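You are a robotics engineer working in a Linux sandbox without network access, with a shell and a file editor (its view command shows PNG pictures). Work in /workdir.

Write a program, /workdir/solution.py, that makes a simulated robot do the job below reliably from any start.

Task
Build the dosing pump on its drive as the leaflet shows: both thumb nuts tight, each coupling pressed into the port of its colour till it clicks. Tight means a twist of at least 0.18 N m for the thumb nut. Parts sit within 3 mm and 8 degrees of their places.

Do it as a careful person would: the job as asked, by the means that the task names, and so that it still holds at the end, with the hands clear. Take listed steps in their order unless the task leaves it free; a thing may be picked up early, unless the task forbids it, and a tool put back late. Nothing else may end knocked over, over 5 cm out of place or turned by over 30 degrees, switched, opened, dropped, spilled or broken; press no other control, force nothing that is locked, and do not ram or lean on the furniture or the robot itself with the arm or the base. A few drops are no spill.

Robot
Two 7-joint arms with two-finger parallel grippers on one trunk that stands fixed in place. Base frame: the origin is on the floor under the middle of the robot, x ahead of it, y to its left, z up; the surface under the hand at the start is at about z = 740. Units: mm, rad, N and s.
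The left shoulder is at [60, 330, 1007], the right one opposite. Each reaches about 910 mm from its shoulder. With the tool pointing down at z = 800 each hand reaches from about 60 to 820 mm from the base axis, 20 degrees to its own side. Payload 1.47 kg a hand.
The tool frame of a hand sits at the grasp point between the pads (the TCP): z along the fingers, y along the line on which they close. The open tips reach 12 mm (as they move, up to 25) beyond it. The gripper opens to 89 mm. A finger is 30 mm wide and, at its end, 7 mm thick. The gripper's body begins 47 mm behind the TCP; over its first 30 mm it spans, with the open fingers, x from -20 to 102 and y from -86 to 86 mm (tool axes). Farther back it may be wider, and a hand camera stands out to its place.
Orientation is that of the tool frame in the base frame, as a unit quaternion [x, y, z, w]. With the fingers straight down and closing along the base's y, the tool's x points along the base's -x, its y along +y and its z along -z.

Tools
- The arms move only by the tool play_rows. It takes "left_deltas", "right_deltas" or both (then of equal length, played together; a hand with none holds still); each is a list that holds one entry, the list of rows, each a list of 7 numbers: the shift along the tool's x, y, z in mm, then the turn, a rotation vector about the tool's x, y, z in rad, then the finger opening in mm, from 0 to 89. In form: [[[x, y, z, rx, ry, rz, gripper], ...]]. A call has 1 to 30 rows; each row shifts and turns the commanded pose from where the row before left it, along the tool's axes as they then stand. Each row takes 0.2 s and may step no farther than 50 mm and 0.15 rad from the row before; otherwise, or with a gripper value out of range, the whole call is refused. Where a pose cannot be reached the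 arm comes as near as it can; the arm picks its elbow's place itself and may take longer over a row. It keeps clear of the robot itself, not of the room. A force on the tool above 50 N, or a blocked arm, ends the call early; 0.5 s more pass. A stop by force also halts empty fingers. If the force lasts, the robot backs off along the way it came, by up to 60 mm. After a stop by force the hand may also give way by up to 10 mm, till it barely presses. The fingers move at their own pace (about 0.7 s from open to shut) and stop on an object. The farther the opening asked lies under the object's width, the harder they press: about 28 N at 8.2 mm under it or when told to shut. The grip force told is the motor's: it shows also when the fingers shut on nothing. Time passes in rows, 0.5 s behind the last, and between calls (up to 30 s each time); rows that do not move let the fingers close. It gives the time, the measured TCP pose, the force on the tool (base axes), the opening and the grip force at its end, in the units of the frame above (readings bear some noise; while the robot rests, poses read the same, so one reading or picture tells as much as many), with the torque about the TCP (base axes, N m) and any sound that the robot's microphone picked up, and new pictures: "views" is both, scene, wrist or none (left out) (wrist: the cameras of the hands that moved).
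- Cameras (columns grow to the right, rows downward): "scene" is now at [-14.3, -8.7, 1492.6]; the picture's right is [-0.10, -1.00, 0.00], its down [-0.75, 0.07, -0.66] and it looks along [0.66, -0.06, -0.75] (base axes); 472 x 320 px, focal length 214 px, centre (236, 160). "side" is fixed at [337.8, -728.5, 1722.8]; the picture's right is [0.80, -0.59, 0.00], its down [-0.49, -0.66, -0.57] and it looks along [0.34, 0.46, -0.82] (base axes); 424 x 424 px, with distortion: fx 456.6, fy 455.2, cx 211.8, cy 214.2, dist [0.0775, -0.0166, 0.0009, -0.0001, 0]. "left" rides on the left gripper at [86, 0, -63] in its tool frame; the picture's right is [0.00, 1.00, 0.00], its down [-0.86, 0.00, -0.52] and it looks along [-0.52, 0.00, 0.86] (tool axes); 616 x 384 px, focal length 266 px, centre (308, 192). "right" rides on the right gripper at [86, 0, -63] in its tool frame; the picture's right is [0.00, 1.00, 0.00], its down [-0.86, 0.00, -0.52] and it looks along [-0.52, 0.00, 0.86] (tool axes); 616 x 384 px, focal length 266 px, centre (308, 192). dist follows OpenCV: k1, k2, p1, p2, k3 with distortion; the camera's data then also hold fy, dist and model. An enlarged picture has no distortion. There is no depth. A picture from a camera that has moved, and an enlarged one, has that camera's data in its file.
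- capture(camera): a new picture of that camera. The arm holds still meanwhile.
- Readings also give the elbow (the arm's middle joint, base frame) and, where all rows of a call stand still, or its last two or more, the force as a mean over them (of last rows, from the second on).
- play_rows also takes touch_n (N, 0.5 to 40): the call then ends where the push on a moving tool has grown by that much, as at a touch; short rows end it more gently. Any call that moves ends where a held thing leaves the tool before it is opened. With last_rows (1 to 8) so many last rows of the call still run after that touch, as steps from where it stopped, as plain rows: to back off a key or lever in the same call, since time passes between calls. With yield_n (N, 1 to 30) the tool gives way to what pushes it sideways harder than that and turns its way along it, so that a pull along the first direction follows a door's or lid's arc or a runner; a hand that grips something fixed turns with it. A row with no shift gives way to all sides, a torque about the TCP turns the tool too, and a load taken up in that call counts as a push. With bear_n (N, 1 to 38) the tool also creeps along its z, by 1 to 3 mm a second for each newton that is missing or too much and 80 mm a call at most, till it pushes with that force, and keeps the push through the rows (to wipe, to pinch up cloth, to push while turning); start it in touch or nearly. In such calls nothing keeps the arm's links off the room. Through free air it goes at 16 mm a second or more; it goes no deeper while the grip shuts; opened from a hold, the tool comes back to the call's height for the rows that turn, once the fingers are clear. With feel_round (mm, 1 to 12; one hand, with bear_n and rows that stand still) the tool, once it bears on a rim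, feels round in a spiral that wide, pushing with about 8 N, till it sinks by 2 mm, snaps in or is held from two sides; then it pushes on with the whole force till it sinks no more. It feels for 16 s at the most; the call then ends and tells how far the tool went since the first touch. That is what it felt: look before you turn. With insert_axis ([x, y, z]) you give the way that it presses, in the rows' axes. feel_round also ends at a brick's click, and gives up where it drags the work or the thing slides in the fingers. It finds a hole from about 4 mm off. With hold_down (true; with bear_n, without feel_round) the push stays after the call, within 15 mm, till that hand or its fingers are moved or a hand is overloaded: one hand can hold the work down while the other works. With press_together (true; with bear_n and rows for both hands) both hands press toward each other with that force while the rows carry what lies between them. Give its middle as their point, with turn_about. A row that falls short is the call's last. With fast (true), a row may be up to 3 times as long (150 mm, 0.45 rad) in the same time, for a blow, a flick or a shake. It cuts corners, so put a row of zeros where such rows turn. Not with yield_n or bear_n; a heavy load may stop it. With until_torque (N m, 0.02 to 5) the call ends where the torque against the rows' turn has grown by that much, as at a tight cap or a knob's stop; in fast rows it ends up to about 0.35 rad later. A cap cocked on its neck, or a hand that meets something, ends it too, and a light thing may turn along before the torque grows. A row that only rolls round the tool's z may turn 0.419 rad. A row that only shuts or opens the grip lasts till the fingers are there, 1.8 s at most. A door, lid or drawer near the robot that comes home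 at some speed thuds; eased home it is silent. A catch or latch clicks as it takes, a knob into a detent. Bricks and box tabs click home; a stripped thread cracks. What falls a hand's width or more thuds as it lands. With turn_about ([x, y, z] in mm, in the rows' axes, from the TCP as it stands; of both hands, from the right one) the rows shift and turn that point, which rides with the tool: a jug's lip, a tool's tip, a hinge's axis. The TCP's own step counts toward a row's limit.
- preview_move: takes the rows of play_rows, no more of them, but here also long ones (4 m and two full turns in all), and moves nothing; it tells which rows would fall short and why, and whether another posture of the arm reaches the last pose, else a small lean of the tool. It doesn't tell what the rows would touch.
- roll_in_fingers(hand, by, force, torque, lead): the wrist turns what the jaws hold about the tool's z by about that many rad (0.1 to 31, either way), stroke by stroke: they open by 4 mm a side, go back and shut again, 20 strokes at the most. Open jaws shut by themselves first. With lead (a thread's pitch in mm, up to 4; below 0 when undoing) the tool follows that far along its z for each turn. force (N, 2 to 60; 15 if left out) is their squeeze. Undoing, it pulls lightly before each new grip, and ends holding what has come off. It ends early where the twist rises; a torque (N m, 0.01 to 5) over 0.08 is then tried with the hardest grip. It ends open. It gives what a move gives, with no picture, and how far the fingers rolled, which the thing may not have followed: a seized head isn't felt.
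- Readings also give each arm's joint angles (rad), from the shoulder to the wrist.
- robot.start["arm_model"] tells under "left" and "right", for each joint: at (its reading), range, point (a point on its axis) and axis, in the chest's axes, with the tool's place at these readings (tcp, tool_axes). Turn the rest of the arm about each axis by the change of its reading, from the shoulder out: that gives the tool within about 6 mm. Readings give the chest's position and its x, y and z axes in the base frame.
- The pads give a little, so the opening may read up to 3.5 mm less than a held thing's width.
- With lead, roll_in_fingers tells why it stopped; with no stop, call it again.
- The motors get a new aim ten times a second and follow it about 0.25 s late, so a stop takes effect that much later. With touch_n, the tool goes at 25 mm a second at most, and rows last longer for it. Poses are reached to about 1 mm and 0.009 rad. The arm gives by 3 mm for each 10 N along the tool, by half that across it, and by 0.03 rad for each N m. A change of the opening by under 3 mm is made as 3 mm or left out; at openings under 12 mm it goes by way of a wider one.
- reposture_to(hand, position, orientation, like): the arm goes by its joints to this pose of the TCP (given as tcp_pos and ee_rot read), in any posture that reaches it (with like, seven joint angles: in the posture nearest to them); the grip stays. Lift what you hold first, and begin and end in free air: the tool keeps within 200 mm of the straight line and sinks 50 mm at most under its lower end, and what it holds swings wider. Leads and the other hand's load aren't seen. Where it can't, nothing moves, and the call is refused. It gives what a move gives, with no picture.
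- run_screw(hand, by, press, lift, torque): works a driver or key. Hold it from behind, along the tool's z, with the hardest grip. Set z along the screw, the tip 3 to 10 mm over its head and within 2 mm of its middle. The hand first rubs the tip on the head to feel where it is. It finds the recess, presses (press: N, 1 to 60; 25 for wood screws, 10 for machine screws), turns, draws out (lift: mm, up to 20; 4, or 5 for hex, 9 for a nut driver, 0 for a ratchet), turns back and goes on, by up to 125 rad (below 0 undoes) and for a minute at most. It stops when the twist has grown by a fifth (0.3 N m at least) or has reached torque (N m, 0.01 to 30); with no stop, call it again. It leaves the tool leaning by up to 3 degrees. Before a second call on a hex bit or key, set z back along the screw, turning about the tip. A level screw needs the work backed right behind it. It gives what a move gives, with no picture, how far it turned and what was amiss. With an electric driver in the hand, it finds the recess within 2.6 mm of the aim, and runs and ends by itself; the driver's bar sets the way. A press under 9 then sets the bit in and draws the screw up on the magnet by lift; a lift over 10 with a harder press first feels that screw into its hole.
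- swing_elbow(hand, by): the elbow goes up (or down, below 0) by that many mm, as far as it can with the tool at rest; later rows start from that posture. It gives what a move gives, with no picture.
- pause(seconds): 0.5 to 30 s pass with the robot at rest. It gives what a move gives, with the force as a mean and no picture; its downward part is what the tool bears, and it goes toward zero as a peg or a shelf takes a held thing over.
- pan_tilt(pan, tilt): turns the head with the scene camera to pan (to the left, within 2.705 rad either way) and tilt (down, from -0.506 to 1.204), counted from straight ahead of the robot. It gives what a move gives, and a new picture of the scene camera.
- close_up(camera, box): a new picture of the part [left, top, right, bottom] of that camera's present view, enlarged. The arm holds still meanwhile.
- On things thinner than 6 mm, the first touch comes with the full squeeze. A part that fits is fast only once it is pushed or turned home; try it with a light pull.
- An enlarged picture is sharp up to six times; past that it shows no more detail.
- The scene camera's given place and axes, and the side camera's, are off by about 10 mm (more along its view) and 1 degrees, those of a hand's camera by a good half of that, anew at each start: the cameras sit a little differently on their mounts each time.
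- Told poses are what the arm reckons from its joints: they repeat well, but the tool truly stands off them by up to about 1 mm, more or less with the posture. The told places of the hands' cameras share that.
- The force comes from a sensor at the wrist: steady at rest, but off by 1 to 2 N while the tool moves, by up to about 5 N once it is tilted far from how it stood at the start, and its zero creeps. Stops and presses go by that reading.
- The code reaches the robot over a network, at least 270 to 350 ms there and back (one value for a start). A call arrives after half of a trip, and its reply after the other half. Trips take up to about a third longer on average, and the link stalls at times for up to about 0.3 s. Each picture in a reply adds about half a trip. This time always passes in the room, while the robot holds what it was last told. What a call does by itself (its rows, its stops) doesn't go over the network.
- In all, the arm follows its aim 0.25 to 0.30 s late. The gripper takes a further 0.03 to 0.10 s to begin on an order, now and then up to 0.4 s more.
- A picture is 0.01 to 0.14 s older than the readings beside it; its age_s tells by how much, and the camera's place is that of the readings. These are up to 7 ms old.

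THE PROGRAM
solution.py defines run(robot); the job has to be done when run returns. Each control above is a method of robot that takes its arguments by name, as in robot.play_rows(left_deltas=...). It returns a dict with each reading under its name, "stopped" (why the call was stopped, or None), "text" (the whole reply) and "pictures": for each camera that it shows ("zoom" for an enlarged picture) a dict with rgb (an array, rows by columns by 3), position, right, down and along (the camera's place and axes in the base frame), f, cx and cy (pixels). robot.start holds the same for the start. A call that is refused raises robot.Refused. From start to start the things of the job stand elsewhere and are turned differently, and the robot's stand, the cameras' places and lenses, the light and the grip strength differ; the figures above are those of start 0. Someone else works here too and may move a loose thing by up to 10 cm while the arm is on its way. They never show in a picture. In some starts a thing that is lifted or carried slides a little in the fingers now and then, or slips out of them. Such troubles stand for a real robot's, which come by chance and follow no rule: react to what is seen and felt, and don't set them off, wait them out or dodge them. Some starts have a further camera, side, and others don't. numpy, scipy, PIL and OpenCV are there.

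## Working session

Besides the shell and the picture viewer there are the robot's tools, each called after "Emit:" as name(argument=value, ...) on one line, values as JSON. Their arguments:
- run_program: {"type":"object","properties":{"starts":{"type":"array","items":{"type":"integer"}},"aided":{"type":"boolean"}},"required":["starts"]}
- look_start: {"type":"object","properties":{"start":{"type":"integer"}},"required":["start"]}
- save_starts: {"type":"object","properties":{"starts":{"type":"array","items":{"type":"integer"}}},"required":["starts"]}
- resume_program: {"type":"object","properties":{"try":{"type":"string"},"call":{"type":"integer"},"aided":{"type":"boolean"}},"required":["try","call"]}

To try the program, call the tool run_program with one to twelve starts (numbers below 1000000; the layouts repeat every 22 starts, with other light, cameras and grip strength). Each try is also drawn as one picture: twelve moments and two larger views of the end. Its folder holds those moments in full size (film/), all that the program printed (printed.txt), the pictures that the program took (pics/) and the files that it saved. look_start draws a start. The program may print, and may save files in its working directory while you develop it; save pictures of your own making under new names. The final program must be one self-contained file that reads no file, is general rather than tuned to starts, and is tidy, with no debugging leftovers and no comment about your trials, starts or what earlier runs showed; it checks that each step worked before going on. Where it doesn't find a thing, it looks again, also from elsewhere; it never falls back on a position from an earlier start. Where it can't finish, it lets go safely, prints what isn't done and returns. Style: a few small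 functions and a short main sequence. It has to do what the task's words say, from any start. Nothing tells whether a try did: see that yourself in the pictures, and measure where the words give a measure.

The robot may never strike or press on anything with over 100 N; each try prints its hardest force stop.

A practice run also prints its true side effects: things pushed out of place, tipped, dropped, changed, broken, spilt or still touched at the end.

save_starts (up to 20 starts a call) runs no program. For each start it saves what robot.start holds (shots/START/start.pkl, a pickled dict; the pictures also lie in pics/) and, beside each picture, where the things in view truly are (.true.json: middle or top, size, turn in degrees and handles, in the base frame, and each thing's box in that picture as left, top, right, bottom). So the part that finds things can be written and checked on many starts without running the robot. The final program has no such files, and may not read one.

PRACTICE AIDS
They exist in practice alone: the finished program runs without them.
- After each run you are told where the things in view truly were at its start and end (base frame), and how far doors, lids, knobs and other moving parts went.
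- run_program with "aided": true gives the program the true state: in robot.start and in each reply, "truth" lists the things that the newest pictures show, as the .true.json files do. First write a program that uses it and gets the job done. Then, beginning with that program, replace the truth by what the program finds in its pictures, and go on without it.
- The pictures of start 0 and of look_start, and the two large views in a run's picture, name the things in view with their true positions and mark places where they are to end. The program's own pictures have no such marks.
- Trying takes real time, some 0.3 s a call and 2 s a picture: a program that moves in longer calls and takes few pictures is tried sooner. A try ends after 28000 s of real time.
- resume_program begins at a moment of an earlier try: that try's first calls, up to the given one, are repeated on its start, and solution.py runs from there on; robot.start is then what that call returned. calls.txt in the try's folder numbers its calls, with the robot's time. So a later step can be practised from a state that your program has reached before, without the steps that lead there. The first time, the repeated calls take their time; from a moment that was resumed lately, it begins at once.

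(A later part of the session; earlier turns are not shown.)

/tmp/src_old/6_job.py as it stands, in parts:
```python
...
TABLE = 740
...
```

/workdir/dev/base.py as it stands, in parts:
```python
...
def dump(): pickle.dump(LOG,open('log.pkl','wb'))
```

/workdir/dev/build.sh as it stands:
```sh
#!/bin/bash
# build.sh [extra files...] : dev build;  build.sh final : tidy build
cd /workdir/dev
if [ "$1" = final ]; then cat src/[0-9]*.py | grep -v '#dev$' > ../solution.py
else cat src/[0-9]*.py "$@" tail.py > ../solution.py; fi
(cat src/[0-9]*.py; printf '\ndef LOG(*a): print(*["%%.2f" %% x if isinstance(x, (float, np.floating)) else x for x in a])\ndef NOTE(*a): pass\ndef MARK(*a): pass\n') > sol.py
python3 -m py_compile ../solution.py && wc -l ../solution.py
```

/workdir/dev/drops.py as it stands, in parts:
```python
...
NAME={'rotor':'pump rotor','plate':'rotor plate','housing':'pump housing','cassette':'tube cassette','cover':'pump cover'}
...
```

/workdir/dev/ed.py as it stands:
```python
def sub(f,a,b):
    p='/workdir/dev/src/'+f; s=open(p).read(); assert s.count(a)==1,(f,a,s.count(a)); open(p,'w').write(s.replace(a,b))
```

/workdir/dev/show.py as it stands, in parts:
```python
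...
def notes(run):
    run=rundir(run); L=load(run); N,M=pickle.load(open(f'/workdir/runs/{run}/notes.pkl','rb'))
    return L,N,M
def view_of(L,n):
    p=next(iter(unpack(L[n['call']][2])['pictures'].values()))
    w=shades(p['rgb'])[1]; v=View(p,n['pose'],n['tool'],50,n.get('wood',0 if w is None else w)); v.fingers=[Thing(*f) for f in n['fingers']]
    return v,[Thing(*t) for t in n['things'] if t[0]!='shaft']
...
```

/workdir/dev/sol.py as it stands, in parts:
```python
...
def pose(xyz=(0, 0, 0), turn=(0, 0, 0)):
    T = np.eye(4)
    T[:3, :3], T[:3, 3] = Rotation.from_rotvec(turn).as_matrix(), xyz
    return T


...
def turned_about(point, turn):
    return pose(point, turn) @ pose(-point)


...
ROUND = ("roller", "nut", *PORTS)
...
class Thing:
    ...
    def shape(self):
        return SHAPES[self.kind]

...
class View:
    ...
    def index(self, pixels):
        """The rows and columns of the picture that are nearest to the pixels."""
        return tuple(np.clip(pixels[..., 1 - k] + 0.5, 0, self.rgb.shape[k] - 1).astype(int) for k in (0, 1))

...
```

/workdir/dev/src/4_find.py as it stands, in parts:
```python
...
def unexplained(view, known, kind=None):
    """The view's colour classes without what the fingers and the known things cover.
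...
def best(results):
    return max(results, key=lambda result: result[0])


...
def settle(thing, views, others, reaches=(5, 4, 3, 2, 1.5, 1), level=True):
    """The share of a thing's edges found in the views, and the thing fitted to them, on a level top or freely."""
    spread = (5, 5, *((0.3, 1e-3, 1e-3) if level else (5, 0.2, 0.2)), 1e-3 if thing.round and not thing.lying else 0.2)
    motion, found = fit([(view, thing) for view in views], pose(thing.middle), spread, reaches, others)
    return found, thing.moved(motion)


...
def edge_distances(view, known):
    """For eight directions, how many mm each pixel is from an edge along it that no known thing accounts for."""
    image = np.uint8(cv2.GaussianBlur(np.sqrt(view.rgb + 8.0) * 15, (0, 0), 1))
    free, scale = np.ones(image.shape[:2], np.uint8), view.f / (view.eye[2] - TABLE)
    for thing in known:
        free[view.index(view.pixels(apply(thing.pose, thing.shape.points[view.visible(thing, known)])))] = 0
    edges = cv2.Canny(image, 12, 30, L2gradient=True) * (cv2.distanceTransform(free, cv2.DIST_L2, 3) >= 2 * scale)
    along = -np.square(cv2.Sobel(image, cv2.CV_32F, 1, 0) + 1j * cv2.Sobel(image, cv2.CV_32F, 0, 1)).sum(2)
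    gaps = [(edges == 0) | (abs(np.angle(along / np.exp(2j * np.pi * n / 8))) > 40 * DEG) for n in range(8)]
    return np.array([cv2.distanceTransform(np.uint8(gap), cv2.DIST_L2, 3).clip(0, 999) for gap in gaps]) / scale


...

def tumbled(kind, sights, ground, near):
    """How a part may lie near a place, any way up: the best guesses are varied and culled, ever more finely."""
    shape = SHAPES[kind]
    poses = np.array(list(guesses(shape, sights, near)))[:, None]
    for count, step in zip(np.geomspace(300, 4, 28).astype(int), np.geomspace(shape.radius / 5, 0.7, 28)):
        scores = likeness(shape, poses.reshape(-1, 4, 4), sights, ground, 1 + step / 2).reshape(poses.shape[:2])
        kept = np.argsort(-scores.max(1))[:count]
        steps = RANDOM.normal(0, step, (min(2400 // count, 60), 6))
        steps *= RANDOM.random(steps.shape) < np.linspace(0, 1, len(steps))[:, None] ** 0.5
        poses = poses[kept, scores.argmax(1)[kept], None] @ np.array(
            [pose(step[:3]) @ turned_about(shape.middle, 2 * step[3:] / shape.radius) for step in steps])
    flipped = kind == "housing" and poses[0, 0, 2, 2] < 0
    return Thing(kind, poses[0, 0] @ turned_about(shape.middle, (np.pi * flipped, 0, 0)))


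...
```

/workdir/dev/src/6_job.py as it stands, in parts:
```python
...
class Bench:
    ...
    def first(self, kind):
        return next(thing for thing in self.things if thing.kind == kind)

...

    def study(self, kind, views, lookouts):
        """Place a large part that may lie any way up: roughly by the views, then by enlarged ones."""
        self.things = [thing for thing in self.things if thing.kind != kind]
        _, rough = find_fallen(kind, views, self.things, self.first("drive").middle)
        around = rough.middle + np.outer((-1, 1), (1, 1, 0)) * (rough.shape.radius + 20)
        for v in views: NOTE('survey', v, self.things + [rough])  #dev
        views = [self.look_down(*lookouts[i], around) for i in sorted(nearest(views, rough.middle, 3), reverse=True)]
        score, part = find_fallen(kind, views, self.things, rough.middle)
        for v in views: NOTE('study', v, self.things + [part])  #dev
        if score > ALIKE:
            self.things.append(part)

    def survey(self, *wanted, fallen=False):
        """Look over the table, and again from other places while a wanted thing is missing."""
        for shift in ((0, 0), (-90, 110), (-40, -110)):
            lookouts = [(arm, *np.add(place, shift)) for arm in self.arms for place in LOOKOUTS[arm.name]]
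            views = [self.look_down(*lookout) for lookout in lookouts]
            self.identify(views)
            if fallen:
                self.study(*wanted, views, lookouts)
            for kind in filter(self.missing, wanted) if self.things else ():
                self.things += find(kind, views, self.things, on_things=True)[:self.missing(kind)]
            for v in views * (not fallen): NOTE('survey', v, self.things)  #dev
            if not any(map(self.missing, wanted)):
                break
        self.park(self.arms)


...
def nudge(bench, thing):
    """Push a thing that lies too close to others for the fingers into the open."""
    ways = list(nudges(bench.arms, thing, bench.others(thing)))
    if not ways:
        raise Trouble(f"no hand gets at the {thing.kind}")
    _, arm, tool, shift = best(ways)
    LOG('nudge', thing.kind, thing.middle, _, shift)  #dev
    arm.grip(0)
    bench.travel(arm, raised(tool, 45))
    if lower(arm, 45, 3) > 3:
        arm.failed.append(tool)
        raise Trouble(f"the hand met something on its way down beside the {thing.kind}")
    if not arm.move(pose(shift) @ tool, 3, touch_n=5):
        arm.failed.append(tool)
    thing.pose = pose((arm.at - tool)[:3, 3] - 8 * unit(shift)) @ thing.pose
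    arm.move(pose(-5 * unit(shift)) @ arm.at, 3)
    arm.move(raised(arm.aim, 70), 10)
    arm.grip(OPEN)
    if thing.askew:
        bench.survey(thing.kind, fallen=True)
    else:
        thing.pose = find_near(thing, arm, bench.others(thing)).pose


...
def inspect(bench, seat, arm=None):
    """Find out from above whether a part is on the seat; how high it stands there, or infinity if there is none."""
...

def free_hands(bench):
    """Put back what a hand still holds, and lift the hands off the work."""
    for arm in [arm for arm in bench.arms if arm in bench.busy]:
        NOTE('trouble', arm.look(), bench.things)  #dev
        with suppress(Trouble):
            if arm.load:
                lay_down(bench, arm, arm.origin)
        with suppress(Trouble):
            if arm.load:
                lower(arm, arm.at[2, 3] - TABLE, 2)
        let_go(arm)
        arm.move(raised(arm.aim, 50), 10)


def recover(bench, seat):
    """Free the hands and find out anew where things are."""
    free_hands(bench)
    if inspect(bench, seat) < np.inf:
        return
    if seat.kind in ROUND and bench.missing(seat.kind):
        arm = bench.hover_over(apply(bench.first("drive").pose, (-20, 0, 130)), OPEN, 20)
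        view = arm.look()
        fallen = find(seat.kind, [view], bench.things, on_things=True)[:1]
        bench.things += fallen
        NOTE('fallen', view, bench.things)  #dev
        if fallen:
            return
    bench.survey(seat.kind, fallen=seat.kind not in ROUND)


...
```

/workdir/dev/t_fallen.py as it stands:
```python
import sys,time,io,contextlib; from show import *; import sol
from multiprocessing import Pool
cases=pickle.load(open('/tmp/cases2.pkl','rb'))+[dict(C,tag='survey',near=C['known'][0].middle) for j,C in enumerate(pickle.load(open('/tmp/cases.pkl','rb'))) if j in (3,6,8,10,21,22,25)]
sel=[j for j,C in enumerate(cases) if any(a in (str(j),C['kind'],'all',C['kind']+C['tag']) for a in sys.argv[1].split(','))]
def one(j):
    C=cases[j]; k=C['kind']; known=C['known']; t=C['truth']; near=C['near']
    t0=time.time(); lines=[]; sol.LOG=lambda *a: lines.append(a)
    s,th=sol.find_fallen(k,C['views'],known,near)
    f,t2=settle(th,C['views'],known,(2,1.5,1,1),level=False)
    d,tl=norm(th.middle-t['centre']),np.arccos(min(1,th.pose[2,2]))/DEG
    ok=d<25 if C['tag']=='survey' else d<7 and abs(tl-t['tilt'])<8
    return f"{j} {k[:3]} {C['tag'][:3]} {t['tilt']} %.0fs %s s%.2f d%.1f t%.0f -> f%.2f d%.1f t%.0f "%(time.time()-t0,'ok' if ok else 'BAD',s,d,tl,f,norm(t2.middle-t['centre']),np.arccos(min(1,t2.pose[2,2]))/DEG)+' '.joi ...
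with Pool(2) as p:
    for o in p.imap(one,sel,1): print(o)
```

View /tmp/s.png

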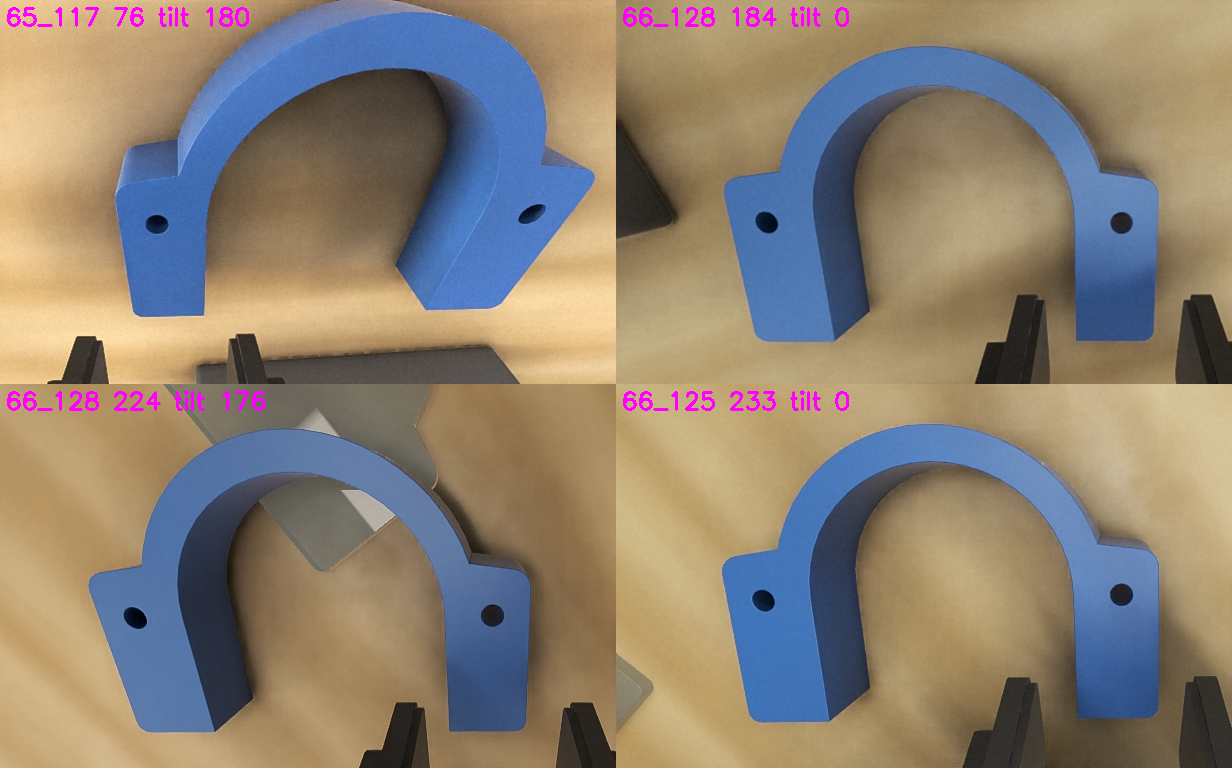

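```bash
cd /workdir; python3 dev/show.py 66_126 266-272 3 0.7; grep -E "^\[(26[0-9]|27[0-3])\]   fallen" runs/066_start126/dev.txt | cut -c1-200;  grep -E "^\[(21[0-9])\]   fallen" runs/066_start129/dev.txt | cut -c1-200; grep -h "  fallen" runs/06[3-6]*/dev.txt | awk 'NR%2==0' | python3 -c "
import sys,re
v=[]
for l in sys.stdin:
    R=eval(l[l.index('[(',3):]); v.append((max(r[0] for r in R),l.split()[2][:3]))
print(sorted(v)[:14])"
```

```text
3
[265]   fallen plate [(0.58, [450.0, -120.0, 758.0], 113), (1.03, [822.0, -174.0, 858.0], 103), (0.6, [450.0, -118.0, 759.0], 113)]
[272]   fallen plate [(0.95, [836.0, -159.0, 858.0], 77), (0.93, [836.0, -156.0, 860.0], 77), (0.96, [835.0, -157.0, 861.0], 77)]
[211]   fallen plate [(-0.09, [601.0, -21.0, 771.0], 94), (-0.06, [628.0, -35.0, 804.0], 86), (-0.1, [624.0, -21.0, 767.0], 94)]
[218]   fallen plate [(0.03, [625.0, -19.0, 769.0], 95), (-0.08, [632.0, -53.0, 807.0], 123), (-0.1, [638.0, -35.0, 811.0], 57)]
[(0.03, 'pla'), (0.62, 'pla'), (0.94, 'cas'), (0.96, 'pla'), (1.04, 'pla'), (1.05, 'pla'), (1.06, 'hou'), (1.07, 'pla'), (1.08, 'hou'), (1.08, 'hou'), (1.08, 'hou'), (1.11, 'hou'), (1.12, 'rot'), (1.24, 'cov')]
```

View /tmp/s.png

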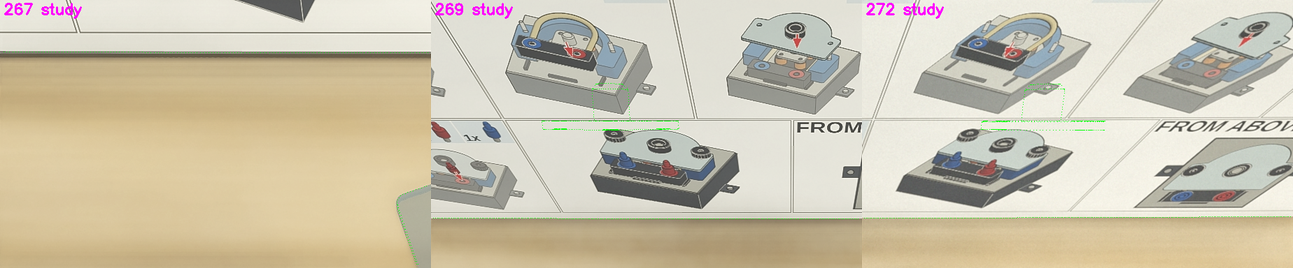

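```bash
cd /workdir/dev; cat > /tmp/e.py <<'EOF'
from ed import sub
sub('4_find.py','''    free, scale = np.ones(image.shape[:2], np.uint8), view.f / (view.eye[2] - TABLE)
''','''    free = np.uint8(unexplained(view, [thing for thing in known if thing.kind == "leaflet"]) > 0)
''')
sub('4_find.py','''    edges = cv2.Canny(''','''    scale = view.f / (view.eye[2] - TABLE)
    edges = cv2.Canny(''')
sub('6_job.py','''    def study(self, kind, views, lookouts):
        """Place a large part that may lie any way up: roughly by the views, then by enlarged ones."""''','''    def study(self, kind, near, views, lookouts):
        """Place a large part that may lie any way up near a point: roughly by the views, then by enlarged ones."""''')
sub('6_job.py','''self.things, self.first("drive").middle)''','''self.things, near)''')
sub('6_job.py','''    def survey(self, *wanted, fallen=False):''','''    def survey(self, *wanted, fallen_near=None):''')
sub('6_job.py','''            if fallen:
                self.study(*wanted, views, lookouts)''','''            if fallen_near is not None:
                self.study(*wanted, fallen_near, views, lookouts)''')
sub('6_job.py','views * (not fallen)','views * (fallen_near is None)')
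s=open('src/6_job.py').read().replace('bench.survey(thing.kind, fallen=True)','bench.survey(thing.kind, fallen_near=thing.middle)'); open('src/6_job.py','w').write(s)
sub('6_job.py','''    free_hands(bench)
    if inspect(bench, seat) < np.inf:
        return
''','''    free_hands(bench)
    last_place = next((arm.at[:3, 3] for arm in bench.busy), bench.first("drive").middle)
    if inspect(bench, seat) < np.inf:
        return
''')
sub('6_job.py','fallen=seat.kind not in ROUND','fallen_near=None if seat.kind in ROUND else last_place')
EOF
PYTHONPATH=. python3 /tmp/e.py; ./build.sh; grep -n "def recover" -A22 src/6_job.py; cat > mk_cases3.py <<'EOF'
from drops import *
out=[]
for f in sorted(sum((glob.glob(f'/workdir/runs/{r}*/dev.txt') for r in sys.argv[1:]),[])):
    run=f.split('/')[-2]; L,N,M=notes(run); i=0
    while i<len(N):
        n=N[i]
        if n['tag']!='study': i+=1; continue
        k=n['things'][-1][0]; S=N[i-8:i]; Z=N[i:i+3]; before=N[:i-8]; i+=3
        x=[x for m in Z+S for x in (L[m['call']][2].get('truth') or []) if x['name']==NAME[k]]
        if not x or x[0]['tilt']<3: continue
        t=x[0]; known=[Thing(*a) for a in n['things'][:-1]]
        tr=[m for m in before if m['tag']=='trouble' and m['call']>S[0]['call']-15]
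        near=tr[-1]['tool'][:3,3]+(0,0,90) if tr else np.add(t['centre'],(15,-10,0))
        out.append(dict(name=f'{run[-3:]}_{n["call"]}',tag='survey',kind=k,truth=t,views=[view_of(L,m)[0] for m in S],known=known,near=near))
pickle.dump(out,open('/tmp/cases3.pkl','wb')); print([(j,C['kind'][:3],C['truth']['tilt'],int(norm((C['near']-C['truth']['centre'])[:2]))) for j,C in enumerate(out)])
EOF
OMP_NUM_THREADS=1 python3 mk_cases3.py 063 064 066
```

```text
1705 ../solution.py
558:def recover(bench, seat):
559-    """Free the hands and find out anew where things are."""
560-    free_hands(bench)
561-    last_place = next((arm.at[:3, 3] for arm in bench.busy), bench.first("drive").middle)
562-    if inspect(bench, seat) < np.inf:
563-        return
564-    if seat.kind in ROUND and bench.missing(seat.kind):
565-        arm = bench.hover_over(apply(bench.first("drive").pose, (-20, 0, 130)), OPEN, 20)
566-        view = arm.look()
567-        fallen = find(seat.kind, [view], bench.things, on_things=True)[:1]
568-        bench.things += fallen
569-        NOTE('fallen', view, bench.things)  #dev
570-        if fallen:
571-            return
572-    bench.survey(seat.kind, fallen_near=None if seat.kind in ROUND else last_place)
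573-
574-
575-def build(bench, seat):
576-    """Do one step of the leaflet, with a fresh look and a new try after each trouble."""
577-    for attempt in range(TRIES):
578-        try:
579-            if attempt:
580-                recover(bench, seat)
[(0, 'pla', 134, 60), (1, 'pla', 134, 18), (2, 'hou', 27, 15), (3, 'cas', 33, 137), (4, 'cov', 62, 84), (5, 'cov', 36, 89), (6, 'pla', 8, 54), (7, 'hou', 90, 147), (8, 'hou', 90, 92), (9, 'hou', 90, 18), (10, 'hou', 90, 18), (11, 'hou', 48, 34), (12, 'cas', 67, 132), (13, 'pla', 21, 32), (14, 'hou', 30, 138), (15, 'hou', 41, 93), (16, 'cas', 5, 142), (17, 'rot', 122, 145), (18, 'rot', 5, 55), (19, 'pla', 6, 50), (20, 'pla', 180, 171), (21, 'pla', 134, 18), (22, 'hou', 29, 85), (23, 'cas', 9, 61), (24, 'pla', 134, 151), (25, 'cas', 180, 207), (26, 'cov', 4, 124), (27, 'rot', 5, 44), (28, 'pla', 134, 203), (29, 'pla', 134, 18), (30, 'pla', 134, 18), (31, 'cov', 176, 218), (32, 'pla', 134, 195), (33, 'cov', 4, 82), (34, 'hou', 176, 209), (35, 'cas', 180, 194), (36, 'cas', 180, 84), (37, 'pla', 180, 165), (38, 'pla', 134, 18), (39, 'pla', 134, 18), (40, 'hou', 37, 51)]
```

```bash
cd /workdir/dev; sed -e "s|^cases=.*|cases=pickle.load(open('/tmp/cases3.pkl','rb'))|" t_fallen.py > t_fallen3.py; OMP_NUM_THREADS=1 timeout 575 python3 t_fallen3.py all > /tmp/o.txt; grep -c " ok " /tmp/o.txt; grep -v " ok " /tmp/o.txt; awk '{print $7,$8}' /tmp/o.txt | tr '\n' ' '
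```

```text
39
35 cas sur 180 24s BAD s0.59 d87.0 t176 -> f0.27 d87.2 t179 0.59/87/175 0.59/86/176 0.58/86/175
36 cas sur 180 23s BAD s0.74 d87.1 t178 -> f0.30 d87.1 t179 0.73/87/178 0.74/87/178 0.70/87/178
s0.49 d16.6 s0.78 d17.4 s1.11 d2.8 s0.95 d1.8 s0.68 d2.0 s1.33 d2.5 s0.19 d1.3 s0.57 d0.8 s0.87 d1.1 s0.93 d1.9 s0.91 d2.0 s0.94 d1.5 s0.57 d2.2 s0.63 d1.8 s1.34 d0.9 s1.72 d3.0 s0.92 d1.7 s0.96 d3.3 s1.11 d1.5 s0.34 d1.5 s1.70 d2.1 s1.33 d3.6 s1.33 d1.8 s0.39 d1.9 s0.92 d1.4 s0.92 d3.0 s1.42 d1.3 s1.28 d1.2 s1.16 d3.7 s1.07 d0.4 s1.03 d0.2 s1.38 d0.8 s0.90 d2.0 s1.48 d2.9 s1.33 d2.1 s0.59 d87.0 s0.74 d87.1 s1.36 d0.9 s0.80 d17.0 s0.86 d0.5 s0.88 d3.4 
```

```bash
cd /workdir; python3 dev/show.py 66_128 316-322 3 0.8; grep -E "^\[(3[12][0-9])\]   fallen" runs/066_start128/dev.txt | cut -c1-200
```

```text
3
[314]   fallen cassette [(0.73, [569.0, -202.0, 750.0], 176), (0.63, [651.0, -176.0, 752.0], 179), (0.74, [570.0, -203.0, 750.0], 176)]
[321]   fallen cassette [(1.28, [569.0, -202.0, 749.0], 177), (1.26, [569.0, -203.0, 750.0], 179), (1.26, [570.0, -203.0, 750.0], 178)]
```

View /tmp/s.png

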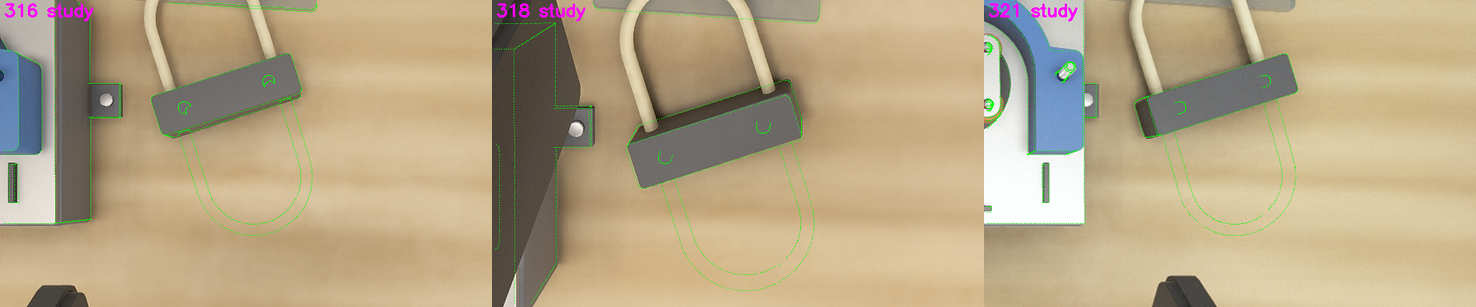

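```bash
cd /workdir/dev; cat > /tmp/e.py <<'EOF'
from ed import sub
sub('4_find.py','''    flipped = kind == "housing" and poses[0, 0, 2, 2] < 0
    return Thing(kind, poses[0, 0] @ turned_about(shape.middle, (np.pi * flipped, 0, 0)))
''','''    return right_way_round(Thing(kind, poses[0, 0]), [view for view, *_ in sights])
''')
sub('4_find.py','''def tumbled(''','''def right_way_round(thing, views):
    """The housing is alike on both faces, and only fine edges tell on which side of the cassette its tube lies."""
    if thing.kind == "housing" and thing.pose[2, 2] < 0:
        return replace(thing, pose=thing.pose @ turned_about(thing.shape.middle, (np.pi, 0, 0)))
    if thing.kind == "cassette":
        twin = replace(thing, pose=thing.pose @ turned_about(np.array([-59, 0, 0]), (0, 0, np.pi)))
        return best(settle(either, views, [], (3, 2, 1.5, 1, 1), level=False) for either in (thing, twin))[1]
    return thing


def tumbled(''')
EOF
PYTHONPATH=. python3 /tmp/e.py; ./build.sh; export OMP_NUM_THREADS=1; timeout 300 python3 t_fallen3.py cassette; timeout 250 python3 t_fallen.py cassette
```

```text
1714 ../solution.py
3 cas sur 33 25s ok s0.89 d1.7 t33 -> f0.47 d2.0 t33 0.86/1/33 0.89/1/33 0.89/1/33
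12 cas sur 67 24s ok s0.54 d1.3 t67 -> f0.40 d1.3 t67 0.54/1/67 0.54/1/67 0.54/1/67
16 cas sur 5 25s ok s0.91 d1.9 t5 -> f0.42 d2.3 t5 0.91/2/5 0.91/2/5 0.91/2/4 0.62/5/0
23 cas sur 9 25s ok s0.38 d1.2 t9 -> f0.46 d1.5 t9 0.38/1/9 0.37/1/9 0.36/1/9
25 cas sur 180 25s ok s0.91 d2.6 t180 -> f0.48 d2.6 t180 0.91/2/180 0.91/2/180 0.91/3/180
35 cas sur 180 24s ok s0.53 d1.3 t179 -> f0.50 d1.5 t180 0.49/1/178 0.53/1/179 0.53/2/178
36 cas sur 180 25s ok s0.52 d2.1 t180 -> f0.56 d2.0 t180 0.52/2/180 0.52/2/180 0.52/2/180
0 cas sur 69 24s ok s0.75 d0.5 t69 -> f0.46 d0.4 t69 0.75/0/69 0.75/1/69 0.75/0/69
1 cas sur 180 23s ok s0.71 d1.9 t176 -> f0.25 d2.2 t177 0.64/2/178 0.53/3/179 0.71/2/176
8 cas sur 180 25s ok s0.55 d1.6 t176 -> f0.20 d1.3 t176 0.52/1/177 0.55/1/176 0.18/3/179
9 cas stu 180 18s ok s0.95 d6.4 t178 -> f0.56 d6.4 t178 0.94/6/178 0.94/6/178 0.95/6/178
10 cas sur 0 24s ok s1.21 d5.2 t0 -> f0.46 d5.2 t0 1.05/5/1 1.06/5/1 1.06/5/1 1.21/5/0
11 cas stu 0 17s ok s1.23 d5.1 t1 -> f0.48 d5.1 t1 1.22/5/1 1.23/5/1 1.23/5/1 1.11/4/0
```

```bash
cd /workdir; dev/build.sh final; awk 'length>120{print FILENAME": "FNR}' solution.py; grep -nE "LOG|NOTE|MARK|SKIP|#dev" solution.py; python3 - <<'EOF'
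import ast,re,collections
s=open('solution.py').read(); t=ast.parse(s)
words=collections.Counter(re.findall(r'[A-Za-z_]\w*',s))
names=set()
for n in ast.walk(t):
    if isinstance(n,(ast.FunctionDef,ast.ClassDef)): names.add(n.name)
    if isinstance(n,ast.Name) and isinstance(n.ctx,ast.Store): names.add(n.id)
    if isinstance(n,ast.Attribute) and isinstance(n.ctx,ast.Store): names.add(n.attr)
    if isinstance(n,ast.alias): names.add(n.asname or n.name)
print([n for n in names if words[n]<2])
print(sorted(((n.end_lineno-n.lineno+1,n.name) for n in ast.walk(t) if isinstance(n,ast.FunctionDef)),reverse=True)[:6])
EOF
cp solution.py dev/final_v2.py; rm -rf dev/src_v2; cp -r dev/src dev/src_v2
```

```text
1615 ../solution.py
['run']
[(25, 'nudges'), (24, '__init__'), (23, 'slide_on'), (23, 'measure_load'), (21, 'nudge'), (21, 'inspect')]
```

Emit:
run_program(starts=[64])

```text
start 64: the program ran to its end; ended at 1249 s after 396 calls; force stops 1, the hardest at 50 N; side effects: none; picture: runs/067_start64/film.png
truly, at the start (base frame, mm): pump rotor middle [538.0, 89.0, 753.0], turned 68.0 degrees; pump roller middle [400.0, 135.0, 748.0], turned 91.0 degrees; pump roller middle [762.0, 77.0, 748.0], turned 104.0 degrees; pump roller middle [535.0, 209.0, 748.0], turned 24.0 degrees; rotor plate middle [684.0, 52.0, 750.0], turned 151.0 degrees; pump housing middle [388.0, -230.0, 753.0], turned 125.0 degrees; tube cassette middle [524.0, -453.0, 752.0], turned 174.0 degrees; pump cover middle [668.0, -281.0, 750.0], turned 87.0 degrees; thumb nut middle [662.0, 322.0, 749.0], turned -155.0 degrees; thumb nut middle [604.0, 226.0, 749.0], turned -19.0 degrees; inlet coupling middle [771.0, 227.0, 748.0], turned 137.0 degrees; outlet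 coupling middle [804.0, 181.0, 748.0], turned 26.0 degrees; coupling holder middle [720.0, 170.0, 751.0], turned -90.0 degrees
truly, at the end (base frame, mm): pump rotor middle [610.0, -110.0, 808.0], turned 89.0 degrees; pump roller middle [626.0, -126.0, 807.0], turned 18.0 degrees; pump roller middle [593.0, -125.0, 807.0], turned -160.0 degrees; pump roller middle [594.0, -93.0, 807.0], turned 75.0 degrees; pump roller middle [626.0, -94.0, 807.0], turned 9.0 degrees; rotor plate middle [609.0, -110.0, 826.0], turned 179.0 degrees; pump housing middle [615.0, -110.0, 808.0], turned -90.0 degrees; tube cassette middle [596.0, -110.0, 807.0], turned -90.0 degrees; pump cover middle [615.0, -110.0, 832.0], turned -90.0 degrees; thumb nut middle [610.0, -168.0, 835.0], turned -154.0 degrees; thumb nut middle [610.0, -52.0, 835.0], turned -40.0 degrees; inlet coupling middle [552.0, -80.0, 828.0], turned -139.0 degrees; outlet coupling middle [551.0, -140.0, 828.0], turned -162.0 degrees; coupling holder middle [720.0, 170.0, 751.0], turned -90.0 degrees
roller, try 1: the roller slipped out of the fingers
```

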